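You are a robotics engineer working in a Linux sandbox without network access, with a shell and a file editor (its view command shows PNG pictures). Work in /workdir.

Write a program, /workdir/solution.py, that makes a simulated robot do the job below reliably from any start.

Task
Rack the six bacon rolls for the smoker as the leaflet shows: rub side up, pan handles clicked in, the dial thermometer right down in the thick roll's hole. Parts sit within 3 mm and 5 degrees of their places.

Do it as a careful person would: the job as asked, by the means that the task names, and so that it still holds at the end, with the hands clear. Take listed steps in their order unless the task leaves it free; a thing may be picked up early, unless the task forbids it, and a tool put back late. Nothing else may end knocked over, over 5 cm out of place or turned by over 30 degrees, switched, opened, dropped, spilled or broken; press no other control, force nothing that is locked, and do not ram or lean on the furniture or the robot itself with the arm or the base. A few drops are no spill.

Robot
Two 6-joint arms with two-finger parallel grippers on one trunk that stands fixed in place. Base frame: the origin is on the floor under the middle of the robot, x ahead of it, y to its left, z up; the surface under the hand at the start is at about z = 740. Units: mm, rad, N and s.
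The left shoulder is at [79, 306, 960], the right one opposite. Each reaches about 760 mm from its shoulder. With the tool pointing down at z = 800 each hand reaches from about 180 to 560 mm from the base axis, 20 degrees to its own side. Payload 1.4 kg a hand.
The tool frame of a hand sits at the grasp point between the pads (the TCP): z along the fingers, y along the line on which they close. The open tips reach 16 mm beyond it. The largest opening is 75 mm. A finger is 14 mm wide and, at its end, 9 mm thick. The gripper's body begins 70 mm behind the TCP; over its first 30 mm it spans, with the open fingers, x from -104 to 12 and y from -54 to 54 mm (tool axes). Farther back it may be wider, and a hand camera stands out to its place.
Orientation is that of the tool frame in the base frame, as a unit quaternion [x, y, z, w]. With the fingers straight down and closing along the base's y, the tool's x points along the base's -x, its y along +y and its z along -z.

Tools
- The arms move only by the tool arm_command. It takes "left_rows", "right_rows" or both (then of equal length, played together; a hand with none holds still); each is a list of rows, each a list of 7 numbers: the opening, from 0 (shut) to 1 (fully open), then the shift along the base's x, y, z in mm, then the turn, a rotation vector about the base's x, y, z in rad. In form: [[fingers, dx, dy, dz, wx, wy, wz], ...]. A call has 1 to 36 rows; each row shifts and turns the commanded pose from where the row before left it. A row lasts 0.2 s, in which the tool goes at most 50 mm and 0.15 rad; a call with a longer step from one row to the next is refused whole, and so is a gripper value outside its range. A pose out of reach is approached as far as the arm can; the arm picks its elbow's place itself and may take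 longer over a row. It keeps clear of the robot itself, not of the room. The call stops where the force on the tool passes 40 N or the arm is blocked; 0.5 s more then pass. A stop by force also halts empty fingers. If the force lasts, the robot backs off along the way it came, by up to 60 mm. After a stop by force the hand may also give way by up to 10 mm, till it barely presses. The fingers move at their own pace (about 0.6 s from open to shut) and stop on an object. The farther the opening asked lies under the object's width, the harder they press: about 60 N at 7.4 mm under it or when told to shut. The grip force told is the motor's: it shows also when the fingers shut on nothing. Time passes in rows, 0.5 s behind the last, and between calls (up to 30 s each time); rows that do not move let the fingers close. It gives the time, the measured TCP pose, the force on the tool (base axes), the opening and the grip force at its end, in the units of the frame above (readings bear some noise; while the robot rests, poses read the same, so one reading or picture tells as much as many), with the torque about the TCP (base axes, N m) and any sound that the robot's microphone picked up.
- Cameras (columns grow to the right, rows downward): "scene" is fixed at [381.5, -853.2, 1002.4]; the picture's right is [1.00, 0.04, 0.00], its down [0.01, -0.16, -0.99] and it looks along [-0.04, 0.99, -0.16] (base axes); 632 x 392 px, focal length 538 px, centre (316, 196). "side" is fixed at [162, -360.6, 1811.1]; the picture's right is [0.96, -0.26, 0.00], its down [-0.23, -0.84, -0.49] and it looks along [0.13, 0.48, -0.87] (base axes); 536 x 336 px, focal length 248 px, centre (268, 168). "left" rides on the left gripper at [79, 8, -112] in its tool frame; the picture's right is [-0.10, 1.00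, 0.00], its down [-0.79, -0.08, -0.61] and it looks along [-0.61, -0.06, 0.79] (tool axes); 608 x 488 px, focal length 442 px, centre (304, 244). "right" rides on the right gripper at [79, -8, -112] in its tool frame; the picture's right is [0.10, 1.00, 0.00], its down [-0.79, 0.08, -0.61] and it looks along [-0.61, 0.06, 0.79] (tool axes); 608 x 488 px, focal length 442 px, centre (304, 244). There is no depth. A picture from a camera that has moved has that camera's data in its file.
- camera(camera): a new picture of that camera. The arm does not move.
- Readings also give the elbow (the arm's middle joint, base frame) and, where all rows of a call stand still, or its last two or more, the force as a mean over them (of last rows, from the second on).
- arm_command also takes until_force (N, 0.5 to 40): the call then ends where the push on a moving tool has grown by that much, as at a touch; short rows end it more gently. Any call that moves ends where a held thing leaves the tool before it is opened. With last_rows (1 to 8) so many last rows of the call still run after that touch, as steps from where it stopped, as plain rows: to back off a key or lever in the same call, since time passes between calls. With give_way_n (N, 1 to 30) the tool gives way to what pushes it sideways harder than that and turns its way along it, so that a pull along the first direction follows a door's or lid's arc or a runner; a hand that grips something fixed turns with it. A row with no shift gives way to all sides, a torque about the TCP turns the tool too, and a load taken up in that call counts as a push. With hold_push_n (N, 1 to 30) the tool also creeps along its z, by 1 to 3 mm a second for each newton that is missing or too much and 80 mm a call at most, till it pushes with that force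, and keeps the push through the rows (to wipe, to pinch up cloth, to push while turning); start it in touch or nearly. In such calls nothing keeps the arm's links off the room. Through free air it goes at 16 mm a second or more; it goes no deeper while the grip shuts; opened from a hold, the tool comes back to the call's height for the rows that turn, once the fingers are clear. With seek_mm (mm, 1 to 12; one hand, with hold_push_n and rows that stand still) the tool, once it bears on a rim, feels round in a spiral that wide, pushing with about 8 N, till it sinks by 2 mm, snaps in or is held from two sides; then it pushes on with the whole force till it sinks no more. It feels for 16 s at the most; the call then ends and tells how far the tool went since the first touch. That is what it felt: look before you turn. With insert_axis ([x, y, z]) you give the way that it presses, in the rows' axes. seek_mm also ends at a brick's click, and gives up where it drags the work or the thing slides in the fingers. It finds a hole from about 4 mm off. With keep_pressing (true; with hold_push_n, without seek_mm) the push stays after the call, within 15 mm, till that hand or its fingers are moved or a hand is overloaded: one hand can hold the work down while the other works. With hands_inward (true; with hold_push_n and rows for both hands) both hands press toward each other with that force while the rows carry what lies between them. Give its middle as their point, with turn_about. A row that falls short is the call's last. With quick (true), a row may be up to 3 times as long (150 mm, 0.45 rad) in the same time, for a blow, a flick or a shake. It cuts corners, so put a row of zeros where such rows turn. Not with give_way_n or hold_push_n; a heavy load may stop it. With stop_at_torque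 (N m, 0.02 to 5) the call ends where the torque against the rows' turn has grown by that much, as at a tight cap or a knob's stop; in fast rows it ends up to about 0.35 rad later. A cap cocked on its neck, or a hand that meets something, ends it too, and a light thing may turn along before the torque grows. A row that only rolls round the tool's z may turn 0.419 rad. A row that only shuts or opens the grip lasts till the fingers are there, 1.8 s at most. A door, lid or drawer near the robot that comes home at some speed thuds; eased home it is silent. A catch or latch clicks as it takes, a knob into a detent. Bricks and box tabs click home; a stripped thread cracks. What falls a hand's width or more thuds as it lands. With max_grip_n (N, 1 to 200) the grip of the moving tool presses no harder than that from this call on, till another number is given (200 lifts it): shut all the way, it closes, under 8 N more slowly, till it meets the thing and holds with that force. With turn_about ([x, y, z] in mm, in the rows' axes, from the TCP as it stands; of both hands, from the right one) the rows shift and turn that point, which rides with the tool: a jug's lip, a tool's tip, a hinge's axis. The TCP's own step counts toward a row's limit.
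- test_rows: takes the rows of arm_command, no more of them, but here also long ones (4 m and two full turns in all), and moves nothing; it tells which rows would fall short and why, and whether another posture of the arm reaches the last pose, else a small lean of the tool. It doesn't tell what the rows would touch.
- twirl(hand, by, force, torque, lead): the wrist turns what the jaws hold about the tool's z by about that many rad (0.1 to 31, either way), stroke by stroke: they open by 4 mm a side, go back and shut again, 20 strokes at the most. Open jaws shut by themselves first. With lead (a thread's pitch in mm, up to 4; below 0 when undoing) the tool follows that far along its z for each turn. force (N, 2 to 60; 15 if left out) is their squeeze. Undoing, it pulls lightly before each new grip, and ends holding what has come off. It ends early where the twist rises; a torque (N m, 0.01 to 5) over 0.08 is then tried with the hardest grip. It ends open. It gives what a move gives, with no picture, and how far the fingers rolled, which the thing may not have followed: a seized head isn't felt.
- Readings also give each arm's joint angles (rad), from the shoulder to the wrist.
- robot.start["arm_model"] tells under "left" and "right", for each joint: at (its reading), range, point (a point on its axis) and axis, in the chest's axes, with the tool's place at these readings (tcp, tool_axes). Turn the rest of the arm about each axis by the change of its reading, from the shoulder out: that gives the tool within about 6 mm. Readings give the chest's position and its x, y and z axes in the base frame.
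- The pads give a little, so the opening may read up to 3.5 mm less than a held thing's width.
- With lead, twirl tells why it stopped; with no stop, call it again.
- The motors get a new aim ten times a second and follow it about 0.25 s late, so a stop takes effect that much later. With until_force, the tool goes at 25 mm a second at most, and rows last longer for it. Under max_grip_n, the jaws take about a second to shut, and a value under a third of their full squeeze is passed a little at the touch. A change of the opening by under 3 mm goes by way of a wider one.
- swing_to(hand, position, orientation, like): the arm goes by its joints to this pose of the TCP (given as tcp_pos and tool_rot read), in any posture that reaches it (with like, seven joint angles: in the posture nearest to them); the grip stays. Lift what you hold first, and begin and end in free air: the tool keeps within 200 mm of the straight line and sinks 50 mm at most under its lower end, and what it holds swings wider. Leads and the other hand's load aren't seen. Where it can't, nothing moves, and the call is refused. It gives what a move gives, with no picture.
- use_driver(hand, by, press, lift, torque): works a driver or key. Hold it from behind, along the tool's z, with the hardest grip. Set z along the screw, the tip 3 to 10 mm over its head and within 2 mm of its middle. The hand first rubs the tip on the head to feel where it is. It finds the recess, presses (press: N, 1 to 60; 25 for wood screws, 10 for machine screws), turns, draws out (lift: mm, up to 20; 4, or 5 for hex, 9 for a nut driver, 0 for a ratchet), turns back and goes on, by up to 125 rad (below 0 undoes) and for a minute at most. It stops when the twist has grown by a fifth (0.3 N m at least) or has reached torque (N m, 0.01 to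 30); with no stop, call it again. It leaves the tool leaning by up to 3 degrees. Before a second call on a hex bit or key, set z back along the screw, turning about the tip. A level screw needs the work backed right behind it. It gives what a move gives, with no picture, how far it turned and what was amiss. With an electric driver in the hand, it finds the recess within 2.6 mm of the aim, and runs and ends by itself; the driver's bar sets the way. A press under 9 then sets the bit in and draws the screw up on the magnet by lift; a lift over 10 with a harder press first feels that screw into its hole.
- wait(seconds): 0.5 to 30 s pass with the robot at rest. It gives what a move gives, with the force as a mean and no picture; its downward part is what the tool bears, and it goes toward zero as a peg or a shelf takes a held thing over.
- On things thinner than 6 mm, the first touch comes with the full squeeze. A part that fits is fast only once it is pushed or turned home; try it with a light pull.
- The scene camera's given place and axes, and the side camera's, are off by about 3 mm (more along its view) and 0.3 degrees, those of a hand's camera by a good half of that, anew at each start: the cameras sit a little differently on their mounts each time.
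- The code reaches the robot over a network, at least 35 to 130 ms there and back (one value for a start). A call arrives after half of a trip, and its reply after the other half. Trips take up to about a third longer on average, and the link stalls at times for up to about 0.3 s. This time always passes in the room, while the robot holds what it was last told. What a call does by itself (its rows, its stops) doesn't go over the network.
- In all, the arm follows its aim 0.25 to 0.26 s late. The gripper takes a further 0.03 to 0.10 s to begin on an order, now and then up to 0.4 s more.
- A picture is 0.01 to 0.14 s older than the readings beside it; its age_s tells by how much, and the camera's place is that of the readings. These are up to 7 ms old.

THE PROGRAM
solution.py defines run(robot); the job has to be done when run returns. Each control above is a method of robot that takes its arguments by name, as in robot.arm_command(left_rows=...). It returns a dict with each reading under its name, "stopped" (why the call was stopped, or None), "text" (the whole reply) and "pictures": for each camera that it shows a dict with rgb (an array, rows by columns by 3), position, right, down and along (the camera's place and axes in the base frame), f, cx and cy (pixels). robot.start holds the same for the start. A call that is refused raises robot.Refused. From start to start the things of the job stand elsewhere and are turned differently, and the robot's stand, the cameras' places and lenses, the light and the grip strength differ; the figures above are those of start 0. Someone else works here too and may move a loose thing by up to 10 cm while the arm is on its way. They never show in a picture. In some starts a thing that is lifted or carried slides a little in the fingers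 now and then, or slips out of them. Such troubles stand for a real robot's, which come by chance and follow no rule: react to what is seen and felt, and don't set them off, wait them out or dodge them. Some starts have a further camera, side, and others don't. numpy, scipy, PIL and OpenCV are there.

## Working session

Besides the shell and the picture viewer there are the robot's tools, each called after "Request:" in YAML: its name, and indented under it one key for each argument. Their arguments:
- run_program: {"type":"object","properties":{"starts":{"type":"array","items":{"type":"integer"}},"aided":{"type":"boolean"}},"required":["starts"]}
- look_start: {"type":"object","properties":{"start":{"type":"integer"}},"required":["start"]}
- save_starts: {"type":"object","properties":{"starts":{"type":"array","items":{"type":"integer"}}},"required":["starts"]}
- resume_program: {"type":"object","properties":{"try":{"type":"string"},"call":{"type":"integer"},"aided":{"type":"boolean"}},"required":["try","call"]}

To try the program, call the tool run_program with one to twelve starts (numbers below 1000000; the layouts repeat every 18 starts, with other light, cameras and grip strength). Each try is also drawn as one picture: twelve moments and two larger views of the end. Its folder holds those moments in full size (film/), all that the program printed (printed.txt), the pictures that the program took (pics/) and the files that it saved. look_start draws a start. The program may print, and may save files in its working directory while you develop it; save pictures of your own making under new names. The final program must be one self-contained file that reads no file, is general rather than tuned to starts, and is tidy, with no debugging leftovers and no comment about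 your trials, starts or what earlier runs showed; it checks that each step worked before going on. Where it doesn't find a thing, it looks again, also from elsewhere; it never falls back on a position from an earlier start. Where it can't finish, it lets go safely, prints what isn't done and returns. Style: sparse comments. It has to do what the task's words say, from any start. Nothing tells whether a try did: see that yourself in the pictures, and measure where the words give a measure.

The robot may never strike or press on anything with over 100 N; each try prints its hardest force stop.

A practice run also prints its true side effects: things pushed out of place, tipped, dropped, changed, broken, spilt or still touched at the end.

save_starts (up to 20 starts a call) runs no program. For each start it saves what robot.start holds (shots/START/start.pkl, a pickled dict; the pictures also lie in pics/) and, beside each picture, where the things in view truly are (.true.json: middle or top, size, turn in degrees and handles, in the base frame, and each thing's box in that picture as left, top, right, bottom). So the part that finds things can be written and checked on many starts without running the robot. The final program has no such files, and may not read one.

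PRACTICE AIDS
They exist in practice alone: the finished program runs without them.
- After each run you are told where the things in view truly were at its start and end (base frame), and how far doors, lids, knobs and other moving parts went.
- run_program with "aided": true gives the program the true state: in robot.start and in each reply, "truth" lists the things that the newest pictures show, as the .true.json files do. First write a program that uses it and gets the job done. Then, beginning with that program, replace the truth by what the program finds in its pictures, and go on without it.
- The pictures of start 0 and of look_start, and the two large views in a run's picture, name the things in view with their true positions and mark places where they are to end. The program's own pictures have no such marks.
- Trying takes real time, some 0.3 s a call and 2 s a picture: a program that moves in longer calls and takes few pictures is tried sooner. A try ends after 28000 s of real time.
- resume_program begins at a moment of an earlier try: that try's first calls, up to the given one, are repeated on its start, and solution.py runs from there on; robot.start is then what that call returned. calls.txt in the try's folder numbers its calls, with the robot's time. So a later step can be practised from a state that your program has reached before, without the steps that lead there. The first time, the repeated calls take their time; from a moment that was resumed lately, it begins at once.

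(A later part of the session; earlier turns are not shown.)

```bash
cd /workdir && cat src/d_world.py
```

```text
# ---------------------------------------------------------------- what is known

# An arm's errors: joint offsets, joint sag, base shift, a part that changes with posture, and
# the camera's seat.
ARM_ERROR = np.hstack([[.05] * 6, 1e-4, [.015] * 4, 1e-4, [20] * 3, [.6] * 3, [.0025] * 3,
                       [1.8] * 3, [.004] * 3])
POSTURE_ERROR = np.arange(15, 21)
ARM_STATE = {"left": np.arange(27), "right": 27 + np.arange(27)}
SLIP = spread(2, .4, 2, .01, .06, .01)          # in the tool frame


@dataclass(eq=False)
class Thing:
    shape: Shape
    pose: np.ndarray            # in the base frame, or in the camera of the hand that holds it
    state: np.ndarray
    holder: str = None
    width: float = 0            # of the fingers round it
    lost: bool = False


def turned(M):
    """Carries a covariance from a frame's parent axes into the frame's own."""
    return adjoint(pose(M[:3, :3].T))


def box_distance(points, boxes):
    out = abs(points[:, None] - boxes[:, :3]) - boxes[:, 3:6] + boxes[:, 6:]
    return (norm(np.maximum(out, 0)) + np.minimum(out.max(-1), 0) - boxes[:, 6]).min(1)


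class World:
    """A Kalman filter over both arms' errors and all things' poses."""

    def __init__(self):
        self.error = {hand: np.zeros(27) for hand in SIDE}
        self.P = spread(ARM_ERROR, ARM_ERROR)
        self.joints, self.things, self.slopes = {}, [], {}
        self.fences = [(np.array([[0, 0, 950, 125, 230, 70, 0], [0, 0, 700, 110, 110, 300, 0],
                                  [200, 900, 700, 400, 230, 260, 0]], float), np.eye(4))]

    def all(self, *shapes):
        return [t for t in self.things if t.shape in shapes]

    def held(self, hand):
        return next((t for t in self.things if t.holder == hand), None)

    # the arms

    def moved(self, hand, q):
        if hand in self.joints:
            far, angle = gap(forward(hand, self.joints[hand]), forward(hand, q))
            keep, i = np.exp(-(far + 200 * angle) / 150), ARM_STATE[hand][POSTURE_ERROR]
            self.error[hand][POSTURE_ERROR] *= keep
            self.P[i] *= keep
            self.P[:, i] *= keep
            self.P[i, i] += (1 - keep ** 2) * ARM_ERROR[POSTURE_ERROR] ** 2
        self.joints[hand] = q
        self.slopes.pop(hand, None)

    @staticmethod
    def levers(hand, q):
        heights = forward(hand, np.vstack([q, q + 1e-4 * np.eye(6)]))[:, 2, 3]
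        return (heights[1:] - heights[0]) * 1e4 / 300

    def tool(self, hand, q=None, e=None):
        q = self.joints[hand] if q is None else q
        e = self.error[hand] if e is None else e
        true = q + e[..., :6] + e[..., 6:12] * self.levers(hand, q if q.ndim == 1 else q[0])
        return pose(p=e[..., 12:15]) @ forward(hand, true) @ twist(e[..., 15:21])

    def camera(self, hand, e=None):
        e = self.error[hand] if e is None else e
        return self.tool(hand, e=e) @ twist(e[..., 21:]) @ CAMERA[hand]

    def camera_slopes(self, hand):
        if hand not in self.slopes:
            nudged = self.camera(hand, self.error[hand] + 1e-5 * np.eye(27))
            self.slopes[hand] = untwist(inv(self.camera(hand)) @ nudged).T * 1e5
        return self.slopes[hand]

    def sure_of(self, hand):
        """Whether pictures have told where this hand's camera points."""
        J, i = self.camera_slopes(hand)[3:], ARM_STATE[hand]
        return np.trace(J @ self.P[np.ix_(i, i)] @ J.T) < .07 ** 2

    def joints_for(self, hand, tool):
        """The readings at which the tool truly has this pose."""
        e = self.error[hand]
        true = backward(hand, pose(p=-e[12:15]) @ tool @ inv(twist(e[15:21])))
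        q = true - e[:6]
        if q.ndim == 1:
            q = q - e[6:12] * self.levers(hand, np.maximum(q, JOINT_LOW))
        q[..., 2] = np.minimum(q[..., 2], true[..., 2] + .12)
        return q

    # the things

    def where(self, thing):
        return self.camera(thing.holder) @ thing.pose if thing.holder else thing.pose

    def in_tool(self, thing):
        return inv(self.tool(thing.holder)) @ self.where(thing)

    def in_camera(self, thing, hand):
        """The thing's pose in a camera, and how that changes with the filter's state."""
        M = inv(self.camera(hand)) @ self.where(thing)
        J = np.zeros((6, len(self.P)))
        J[:, thing.state] = np.eye(6)
        J[:, ARM_STATE[hand]] -= adjoint(inv(M)) @ self.camera_slopes(hand)
        if thing.holder:
            J[:, ARM_STATE[thing.holder]] += (adjoint(inv(thing.pose))
                                              @ self.camera_slopes(thing.holder))
        return M, J

    def add(self, shape):
        self.things.append(Thing(shape, np.eye(4), len(self.P) + np.arange(6)))
        self.P = np.pad(self.P, (0, 6))
        return self.things[-1]

    def reset(self, thing, M, covariance):
        self.P[thing.state] = self.P[:, thing.state] = 0
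        thing.pose, thing.lost = M, False
        self.loosen(thing, covariance)

    def reframe(self, thing, M):
        """Puts a thing's frame at M in its present frame."""
        F = np.eye(len(self.P))
        F[np.ix_(thing.state, thing.state)] = adjoint(inv(M))
        thing.pose, self.P = thing.pose @ M, F @ self.P @ F.T

    def loosen(self, thing, covariance):
        self.P[np.ix_(thing.state, thing.state)] += covariance

    def slack(self, thing, size):
        """Covariance for having slipped in the fingers, or having been pushed."""
        if thing.holder:
            A = adjoint(inv(self.in_tool(thing)))
            return A @ SLIP @ A.T * size ** 2
        if thing.shape.grasps is None:
            return spread(2, 2, .01, 1e-4, 1e-4, .015) * size ** 2
        return spread(2, 2, 1, .04, .02, .03) * size ** 2

    def hand_over(self, thing, hand):
        """From now on the thing rides with this hand, or with None stays where it is."""
        arm, F = hand or thing.holder, np.eye(len(self.P))
        M = inv(self.camera(arm)) @ self.where(thing)
        F[np.ix_(thing.state, ARM_STATE[arm])] = ((-1 if hand else 1) * adjoint(inv(M))
                                                  @ self.camera_slopes(arm))
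        self.P = F @ self.P @ F.T
        thing.pose, thing.holder = M if hand else self.where(thing), hand

    def surprise(self, thing, hand, found):
        M, J = self.in_camera(thing, hand)
        miss = untwist(inv(M) @ found.pose)
        return miss @ np.linalg.solve(J @ self.P @ J.T + found.covariance, miss)

    def update(self, thing, hand, found):
        total = np.zeros(len(self.P))
        for _ in range(2):
            M, J = self.in_camera(thing, hand)
            K = np.linalg.solve(J @ self.P @ J.T + found.covariance, J @ self.P).T
            step = K @ (untwist(inv(M) @ found.pose) + J @ total) - total
            total += step
            for arm in SIDE:
                self.error[arm] += step[ARM_STATE[arm]]
            for other in self.things:
                other.pose = other.pose @ twist(step[other.state])
        self.P -= K @ J @ self.P
        self.P = (self.P + self.P.T) / 2

    # pictures

    def blockers(self, hand, *skip):
        frames, halves = [np.zeros((0, 4, 4))], [np.zeros((0, 3))]
        for thing in self.things:
            if thing.shape.solid and not thing.lost and thing not in skip:
                frames.append(inv(self.where(thing) @ pose(p=thing.shape.boxes[:, :3])))
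                halves.append(thing.shape.boxes[:, 3:6])
        return np.vstack(frames) @ self.camera(hand), np.vstack(halves)

    def track(self, picture):
        """Matches the known things. Gives for each one in sight whether it was there."""
        hand, seen = picture.hand, {}
        for thing in self.things:
            M, J = self.in_camera(thing, hand)
            if thing.lost or not picture.shows(apply(M, thing.shape.hull)).any():
                continue
            self.loosen(thing, self.slack(thing, .03))
            S, blockers = J @ self.P @ J.T + spread([.4] * 3, [.004] * 3), self.blockers(hand, thing)
            for size in (0, 1, 3):
                slack = self.slack(thing, size)
                least = .3 if size else thing.shape.glimpse
                found = match(picture, thing.shape, M, S + slack, blockers, least)
                if found is None:
                    break
                before = self.P.copy()
                self.loosen(thing, slack)
                seen[thing] = (found.quality > thing.shape.good
                               and self.surprise(thing, hand, found) < 25)
                if seen[thing]:
                    self.update(thing, hand, found)
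                    break
                self.P = before
                if found.share < .5:
                    del seen[thing]
        return seen

    def discover(self, picture, shapes, seen):
        """Searches a picture for things of these shapes, besides those seen in it."""
        hand, sure = picture.hand, self.sure_of(picture.hand)
        for k, (rest, _) in enumerate(shapes[0].rests):
            known = [t for t in self.all(*shapes) if seen.get(t, sure and not t.lost)]
            missing = sum(s.count for s in shapes) - len(known)
            if not missing:
                return
            taken = [self.where(t)[:3, 3] for t in known]
            for hit in scan(picture, self.camera(hand), shapes[0], rest, taken, missing + 1):
                best = self.examine(picture, shapes, k, hit @ inv(rest))
                if best and not any(seen.get(t) and self.overlap(t, best[1])
                                    for t in self.all(*shapes)):
                    thing = self.adopt(hand, seen, *best)
                    if thing:
                        seen[thing] = True

    def overlap(self, thing, M):
        return norm(self.where(thing)[:3, 3] - M[:3, 3]) < 30

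    def examine(self, picture, shapes, k, spot):
        """The best match among the shapes and their variants at a spot on the table."""
        hand, best = picture.hand, None
        arm = self.P[np.ix_(ARM_STATE[hand], ARM_STATE[hand])]
        near = [t for t in self.all(*shapes) if self.overlap(t, spot @ shapes[0].rests[k][0])]
        blockers = self.blockers(hand, *near)
        for n, variant in enumerate(shapes[0].variants):
            for shape in shapes:
                rest, sigma = shape.rests[k]
                M = spot @ rest @ variant
                A = turned(rest @ variant)
                guess = inv(self.camera(hand)) @ M
                J = adjoint(inv(guess)) @ self.camera_slopes(hand)
                S = J @ arm @ J.T
                # The search has already told where in the picture it is.
                across = np.c_[guess[:2, :3], np.zeros((2, 3))] @ S
                S -= across.T @ np.linalg.solve(across[:, :3] @ guess[:2, :3].T + np.eye(2), across)
                least = .42 if shape.grasps is None else .6
                found = match(picture, shape, guess, S + A @ spread(sigma) @ A.T, blockers, least)
                if (found and found.share > least and found.quality > shape.good + .07
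                        and (best is None or found.quality > best[3].quality)):
                    free = spread(np.add(sigma, (40, 40, 0, 0, 0, .4)))
                    best = shape, M, A @ free @ A.T, found
            if n % 2 and best and best[3].quality > best[0].good + .18:
                break
        return best

    def adopt(self, hand, seen, shape, M, covariance, found):
        others = sorted((t for t in self.all(shape) if not seen.get(t) and not t.holder),
                        key=lambda t: norm(t.pose[:3, 3] - M[:3, 3]))
        for thing, twin in itertools.product(others, HEADINGS[:1 + shape.two_way]):
            A = adjoint(twin)
            alike = Match(found.pose @ twin, A @ found.covariance @ A.T, found.quality, found.share)
            if not thing.lost and self.surprise(thing, hand, alike) < 40:
                self.update(thing, hand, alike)
                return thing
        thing = next((t for t in others if t.lost or self.overlap(t, M)), None)
        if thing is None and len(self.all(shape)) < shape.count:
            thing = self.add(shape)
        if thing:
            self.reset(thing, M, covariance)
            self.update(thing, hand, found)
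        return thing

    # room

    def clearance(self, points, *skip):
        """For each set of points, how far it keeps from everything (up to 30 mm)."""
        least = np.minimum(points[..., 2].min(-1) - TABLE, 30)
        bodies = [(t.shape.boxes, t.pose) for t in self.things
                  if not (t.holder or t.lost or t in skip)]
        which = np.repeat(np.arange(len(points)), points.shape[1])
        points = points.reshape(-1, 3)
        for boxes, M in bodies + self.fences:
            local = apply(inv(M), points)
            near = np.all((local > (boxes[:, :3] - boxes[:, 3:6]).min(0) - 30)
                          & (local < (boxes[:, :3] + boxes[:, 3:6]).max(0) + 30), 1)
            np.minimum.at(least, which[near], box_distance(local[near], boxes))
        return least
```

```bash
cd /workdir && cat src/e_plan.py src/f_hands.py
```

```text
# ---------------------------------------------------------------- planning

STEP_COST = 12


@dataclass(eq=False)
class Place:
    anchor: Thing
    offset: np.ndarray
    final: bool = True
    cost: float = 0

    def pose(self, height=0):
        return self.anchor.pose @ shift(z=height) @ self.offset


def lift(shape):
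    return 80 if shape is THERMOMETER else shape.depth + 18


def open_for(width, room):
    return np.minimum(width + room, FULL_OPENING)


def grasp_costs(world, thing, hand, at, grasps, widths, room):
    """How awkward each grasp is, with the thing at each pose; inf where it cannot be done."""
    tools = (at[:, None] @ grasps).reshape(-1, 4, 4)
    openings = np.tile(open_for(widths, room), len(at))
    costs = np.full(len(tools), np.inf)
    lean = .72 if thing.shape is HANDLE else .5
    i = np.flatnonzero((tools[:, 2, 2] < -.3) & (abs(tools[:, 2, 1]) < lean))
    free = joint_room(world.joints_for(hand, tools[i]))
    i, free = i[free > 0], free[free > 0]
    raised = shift(z=lift(thing.shape)) @ tools[i]
    free = np.minimum(free, joint_room(world.joints_for(hand, raised)))
    i, free = i[free > 0], free[free > 0]
    shut = hand_points(hand, 0)
    slide = hand_points(hand, 1) - shut
    for part in np.array_split(np.arange(len(i)), 1 + len(i) // 2000):
        k = i[part]
        points = apply(tools[k], shut + slide * openings[k, None, None])
        clear = world.clearance(points, thing)
        costs[k] = np.where(clear > .5, 0, np.inf) + (
            (np.arccos(-tools[k, 2, 2].clip(-1, 1)) / .5) ** 2 + (tools[k, 2, 1] / .25) ** 2
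            + 5 * ramp(-free[part], -.25, 0) ** 2 + 4 * ramp(-clear, -8, 0) ** 2)
    return costs.reshape(len(at), len(grasps))


class Plan:
    """The cheapest way to bring a thing to a final place, setting it down on the way if need be."""

    def __init__(self, world, thing, places):
        self.world, self.thing, self.places = world, thing, places
        self.costs = self.all_costs(np.array([p.pose() for p in places]), 10)
        self.to_go = np.array([p.cost if p.final else np.inf for p in places])
        for _ in range(4):
            again = STEP_COST + (self.costs + self.onward()).min(1) + [p.cost for p in places]
            self.to_go = np.minimum(self.to_go, again)

    def all_costs(self, at, room):
        shape = self.thing.shape
        return np.hstack([grasp_costs(self.world, self.thing, hand, at, shape.grasps, shape.widths,
                                      room) + shape.dislike / 2 for hand in SIDE])

    def onward(self):
        return (self.costs + self.to_go[:, None]).min(0)

    def pick(self):
        """Cost, hand, grasp and width for taking the thing where it lies."""
        shape = self.thing.shape
        costs = self.all_costs(self.thing.pose[None], 14)[0] + self.onward()
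        hand, k = divmod(costs.argmin(), len(shape.grasps))
        return costs.min(), list(SIDE)[hand], shape.grasps[k], shape.widths[k]

    def put(self, width):
        """Cost and place for setting the thing down as it sits in the hand."""
        grasp = inv(self.world.in_tool(self.thing))[None]
        at = np.array([p.pose() for p in self.places])
        costs = grasp_costs(self.world, self.thing, self.thing.holder, at, grasp,
                            np.array([width]), 8)[:, 0] + self.to_go
        return costs.min(), self.places[costs.argmin()]


def joint_path(start, end, rise):
    """From one posture to another, with the wrist raised on the way."""
    t = np.linspace(0, 1, 61)[:, None]
    edge = .22 * (rise > 0)
    along = ramp(t, edge / 2, 1 - edge / 2)
    q = start + (end - start) * along
    reach = 20 + 264 * np.sin(q[:, 1:2]) + 252 * np.sin(q[:, 1:2] + q[:, 2:3] - .24)
    bump = np.sin(np.pi / 2 * ramp(np.minimum(t, 1 - t), 0, .22))
    q = q + bump * rise / np.maximum(reach, 200) * np.array([0, -1, 0, 1, 0, 0])
    return np.clip(q, np.minimum(JOINT_LOW, np.minimum(start, end)), JOINT_HIGH)


def vantages(hand, target, distances):
    """Tool poses from which the hand's camera sees the target clear of the fingers."""
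    tools = chain(rz(degrees(-180, 160, 20)), ry(-degrees(0, 40, 10)), DOWN)
    cameras = tools @ CAMERA[hand]
    ray = cameras[:, :3, :3] @ unit(np.array([0, -.24, 1]))
    return np.vstack([pose(p=target - d * ray - cameras[:, :3, 3]) @ tools for d in distances])


# ---------------------------------------------------------------- moving and looking

class Mishap(Exception):
    """A step went wrong and is to be tried anew."""


PARKED = {hand: shift(260, 430 * s, 1000) @ rz(.6 * s) @ DOWN for hand, s in SIDE.items()}


def camera_pose(data):
    u, _, v = np.linalg.svd(np.c_[data["right"], data["down"], data["along"]])
    return pose(u @ v, data["position"])


class Hands:
    def __init__(self, robot):
        self.robot, self.world = robot, World()
        self.fingers = {hand: 1.0 for hand in SIDE}
        self.parked, self.sounds = set(), []
        self.take(robot.start)
        # Where each tool would read if its joints did not stick.
        self.aim = {hand: self.reading(hand) for hand in SIDE}
        self.mount = {hand: inv(self.reading(hand)) @ camera_pose(robot.start["pictures"][hand])
                      for hand in SIDE}

    def take(self, reply):
        self.reply = reply
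        self.sounds += re.findall("snap|pop", str(reply.get("heard")))
        for hand in SIDE:
            self.world.moved(hand, backward(hand, self.reading(hand)))

    def reading(self, hand):
        return pose(Rotation.from_quat(self.reply[hand + "_tool_rot"]).as_matrix(),
                    self.reply[hand + "_tcp_pos"])

    def width(self, hand):
        return self.reply[hand + "_gripper_width"]

    def command(self, hand, steps, **options):
        """Plays rows of shifts and turns. Gives why they stopped, if they did."""
        self.parked.discard(hand)
        for first in range(0, len(steps), 36):
            rows = [[self.fingers[hand], *map(float, step)] for step in steps[first:first + 36]]
            self.take(self.robot.arm_command(**{hand + "_rows": rows}, **options))
            stopped, thing = self.reply["stopped"], self.world.held(hand)
            if stopped:
                self.aim[hand] = self.reading(hand)
            if thing and self.width(hand) < thing.width / 2:
                self.world.hand_over(thing, None)
                self.aim[hand], thing.lost = self.reading(hand), True
                raise Mishap(f"the {thing.shape.name} slipped out")
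            if stopped:
                return stopped
        return None

    def follow(self, hand, path, pace, touching=False, **options):
        """Goes through poses as the arm reads them, gently at both ends."""
        path = np.concatenate([self.aim[hand][None], path])
        far, angle = gap(path[:-1], path[1:])
        length = np.r_[0, np.cumsum(np.maximum(far / pace, angle / min(.11, pace / 250)) + 1e-6)]
        count = int(length[-1] + 1 + (length[-1] > 2))
        weights = np.minimum(1, np.minimum(np.arange(count), np.arange(count)[::-1]) / 2 + .5)
        marks = np.r_[0, np.cumsum(weights)] / weights.sum() * length[-1]
        i = np.searchsorted(length, marks).clip(1, len(path) - 1)
        part = (marks - length[i - 1]) / (length[i] - length[i - 1])
        poses = path[i - 1] @ twist(untwist(inv(path[i - 1]) @ path[i]) * part[:, None])
        turns = poses[1:, :3, :3] @ poses[:-1, :3, :3].swapaxes(1, 2)
        steps = np.c_[np.diff(poses[:, :3, 3], axis=0), Rotation.from_matrix(turns).as_rotvec()]
        self.aim[hand] = path[-1]
        stopped = self.command(hand, np.vstack([steps, np.zeros(6)]), **options)
        if not touching:
            short = untwist(inv(self.reading(hand)) @ self.aim[hand])
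            self.aim[hand] = self.reading(hand) @ twist(short * min(.5, 1 / (norm(short) + .01)))
        return stopped

    def move(self, hand, tool, pace=12, **options):
        """Goes straight to a true pose of the tool."""
        q = self.world.joints_for(hand, tool)
        if joint_room(q) < -.06:
            raise Mishap("out of reach")
        return self.follow(hand, forward(hand, q)[None], pace, **options)

    def settle(self, hand, tool, tolerance, pace=8):
        """Repeats a move till the joints have got there; the height matters less."""
        for _ in range(6):
            now = self.world.tool(hand)
            if norm((now - tool)[:3, 3] * (1, 1, .4)) + 30 * gap(now, tool)[1] < tolerance:
                return
            if self.move(hand, tool, pace):
                raise Mishap("the hand met something")

    def set_fingers(self, hand, opening, **options):
        self.fingers[hand] = float(np.clip(opening / FULL_OPENING, 0, 1))
        self.command(hand, np.zeros((1, 6)), **options)

    def body(self, hand):
        """Points on the gripper and on what it holds, in the tool frame."""
        points, thing = hand_points(hand, self.width(hand)), self.world.held(hand)
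        if thing:
            points = np.vstack([points, apply(self.world.in_tool(thing), thing.shape.hull)])
        return points

    def travel(self, hand, tool):
        """Goes over everything in the way to a true pose, with the other arm out of the way."""
        world = self.world
        for other in SIDE.keys() - self.parked - {hand}:
            self.park(other)
        self.swing(hand, world.joints_for(hand, tool))

    def swing(self, hand, end):
        world, body, best = self.world, self.body(hand), None
        for rise in (0, 30, 60, 100, 150, 200):
            q = joint_path(world.joints[hand], end, rise)
            tools = world.tool(hand, q)
            clear = world.clearance(apply(tools, body))
            gone = norm(tools[:, None, :3, 3] - tools[[0, -1], :3, 3])
            spare = (clear - np.minimum((clear[[0, -1]] - 1 + gone / 6).min(1), 24)).min()
            if best is None or spare > best[0]:
                best = spare, q
            if spare >= 0:
                break
        if self.follow(hand, forward(hand, best[1][1:]), 26 if world.held(hand) else 38):
            raise Mishap("the arm met something")

    def park(self, hand):
        self.swing(hand, backward(hand, PARKED[hand]))
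        self.parked.add(hand)

    def see(self, hand, *wanted):
        """Takes a picture, follows up the known things, and searches it for the wanted shapes."""
        data = self.robot.camera(camera=hand)["pictures"][hand]
        self.world.moved(hand, backward(hand, camera_pose(data) @ inv(self.mount[hand])))
        picture = Picture(data, hand, self.width(hand))
        seen = self.world.track(picture) if self.world.sure_of(hand) else {}
        for shapes in wanted:
            self.world.discover(picture, shapes, seen)
        return seen

    def look(self, hands, target, points, weights, distances, before):
        """Goes where a camera sees the most of the weighted points, from a new side if it can."""
        world, best = self.world, None
        for hand in hands:
            lens = Lens(self.robot.start["pictures"][hand], hand, self.width(hand))
            tools = vantages(hand, target, distances)
            q = world.joints_for(hand, tools)
            ok = joint_room(q) > .1
            if ok.any():
                body = apply(tools[ok], self.body(hand))
                ok[ok] = (world.clearance(body) > 29) & (body[..., 2].min(1) > TABLE + 125)
            if not ok.any():
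                continue
            tools, q = tools[ok], q[ok]
            X = apply(inv(tools @ CAMERA[hand]), points)
            steep = ((tools @ CAMERA[hand])[:, 2:3, 3] - points[:, 2]) / norm(X)
            shown = lens.shows(X, 12) * ramp(-X[..., 2], -750, -400) * ramp(steep, .35, .8)
            score = shown @ weights / weights.sum() * (1 - .04 * norm(q - world.joints[hand]))
            score *= (300 / norm(X).mean(1)) ** .3
            for old in before:
                far, angle = gap(old, tools)
                score *= 1 - .8 * np.exp(-(far / 150) ** 2 - (angle / .7) ** 2)
            k = score.argmax()
            if best is None or score[k] > best[0]:
                best = score[k], hand, tools[k], shown[k]
        if best is None:
            return None, np.zeros(len(points))
        _, hand, tool, shown = best
        self.travel(hand, tool)
        before.append(tool)
        return hand, shown

    def look_at(self, thing, before, *wanted, hands=None):
        M = self.world.where(thing)
        points = apply(M, thing.shape.hull)
        size = np.ptp(thing.shape.hull, axis=0).max()
        for hand in hands or sorted(SIDE, key=lambda h: (h in self.parked, -SIDE[h] * M[1, 3])):
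            if self.look([hand], points.mean(0), points, np.ones(len(points)),
                         np.array([160, 210, 260]) + .6 * size, before)[0]:
                return self.see(hand, *wanted).get(thing)
        return None

    def search(self, near, *wanted):
        """Looks over the table from a spot outward till all things of these shapes are known."""
        def missing():
            return [s for shapes in wanted for s in shapes
                    if sum(not t.lost for t in self.world.all(s)) < s.count]

        cells = grid(np.arange(180, 720, 30), np.arange(-660, 680, 30), [TABLE + 25])
        weights = 1 / (1 + (norm(cells[:, :2] - near[:2]) / 170) ** 4)
        before = []
        for _ in range(16):
            if not missing():
                return
            crowd = np.exp(-(norm(cells[:, None] - cells) / 110) ** 2) @ weights
            target = cells[crowd.argmax()]
            hands = [h for h in SIDE if SIDE[h] * target[1] > -150 and self.world.sure_of(h)]
            hand, shown = self.look(hands or list(SIDE), target, cells, weights, (330, 420), before)
            weights *= 1 - .8 * np.maximum(shown, .3 * (norm(cells - target) < 80))
            if hand:
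                self.see(hand, *[shapes for shapes in wanted if set(shapes) & set(missing())])
        if missing():
            raise Stuck("not found: " + ", ".join(s.name for s in missing()))
```

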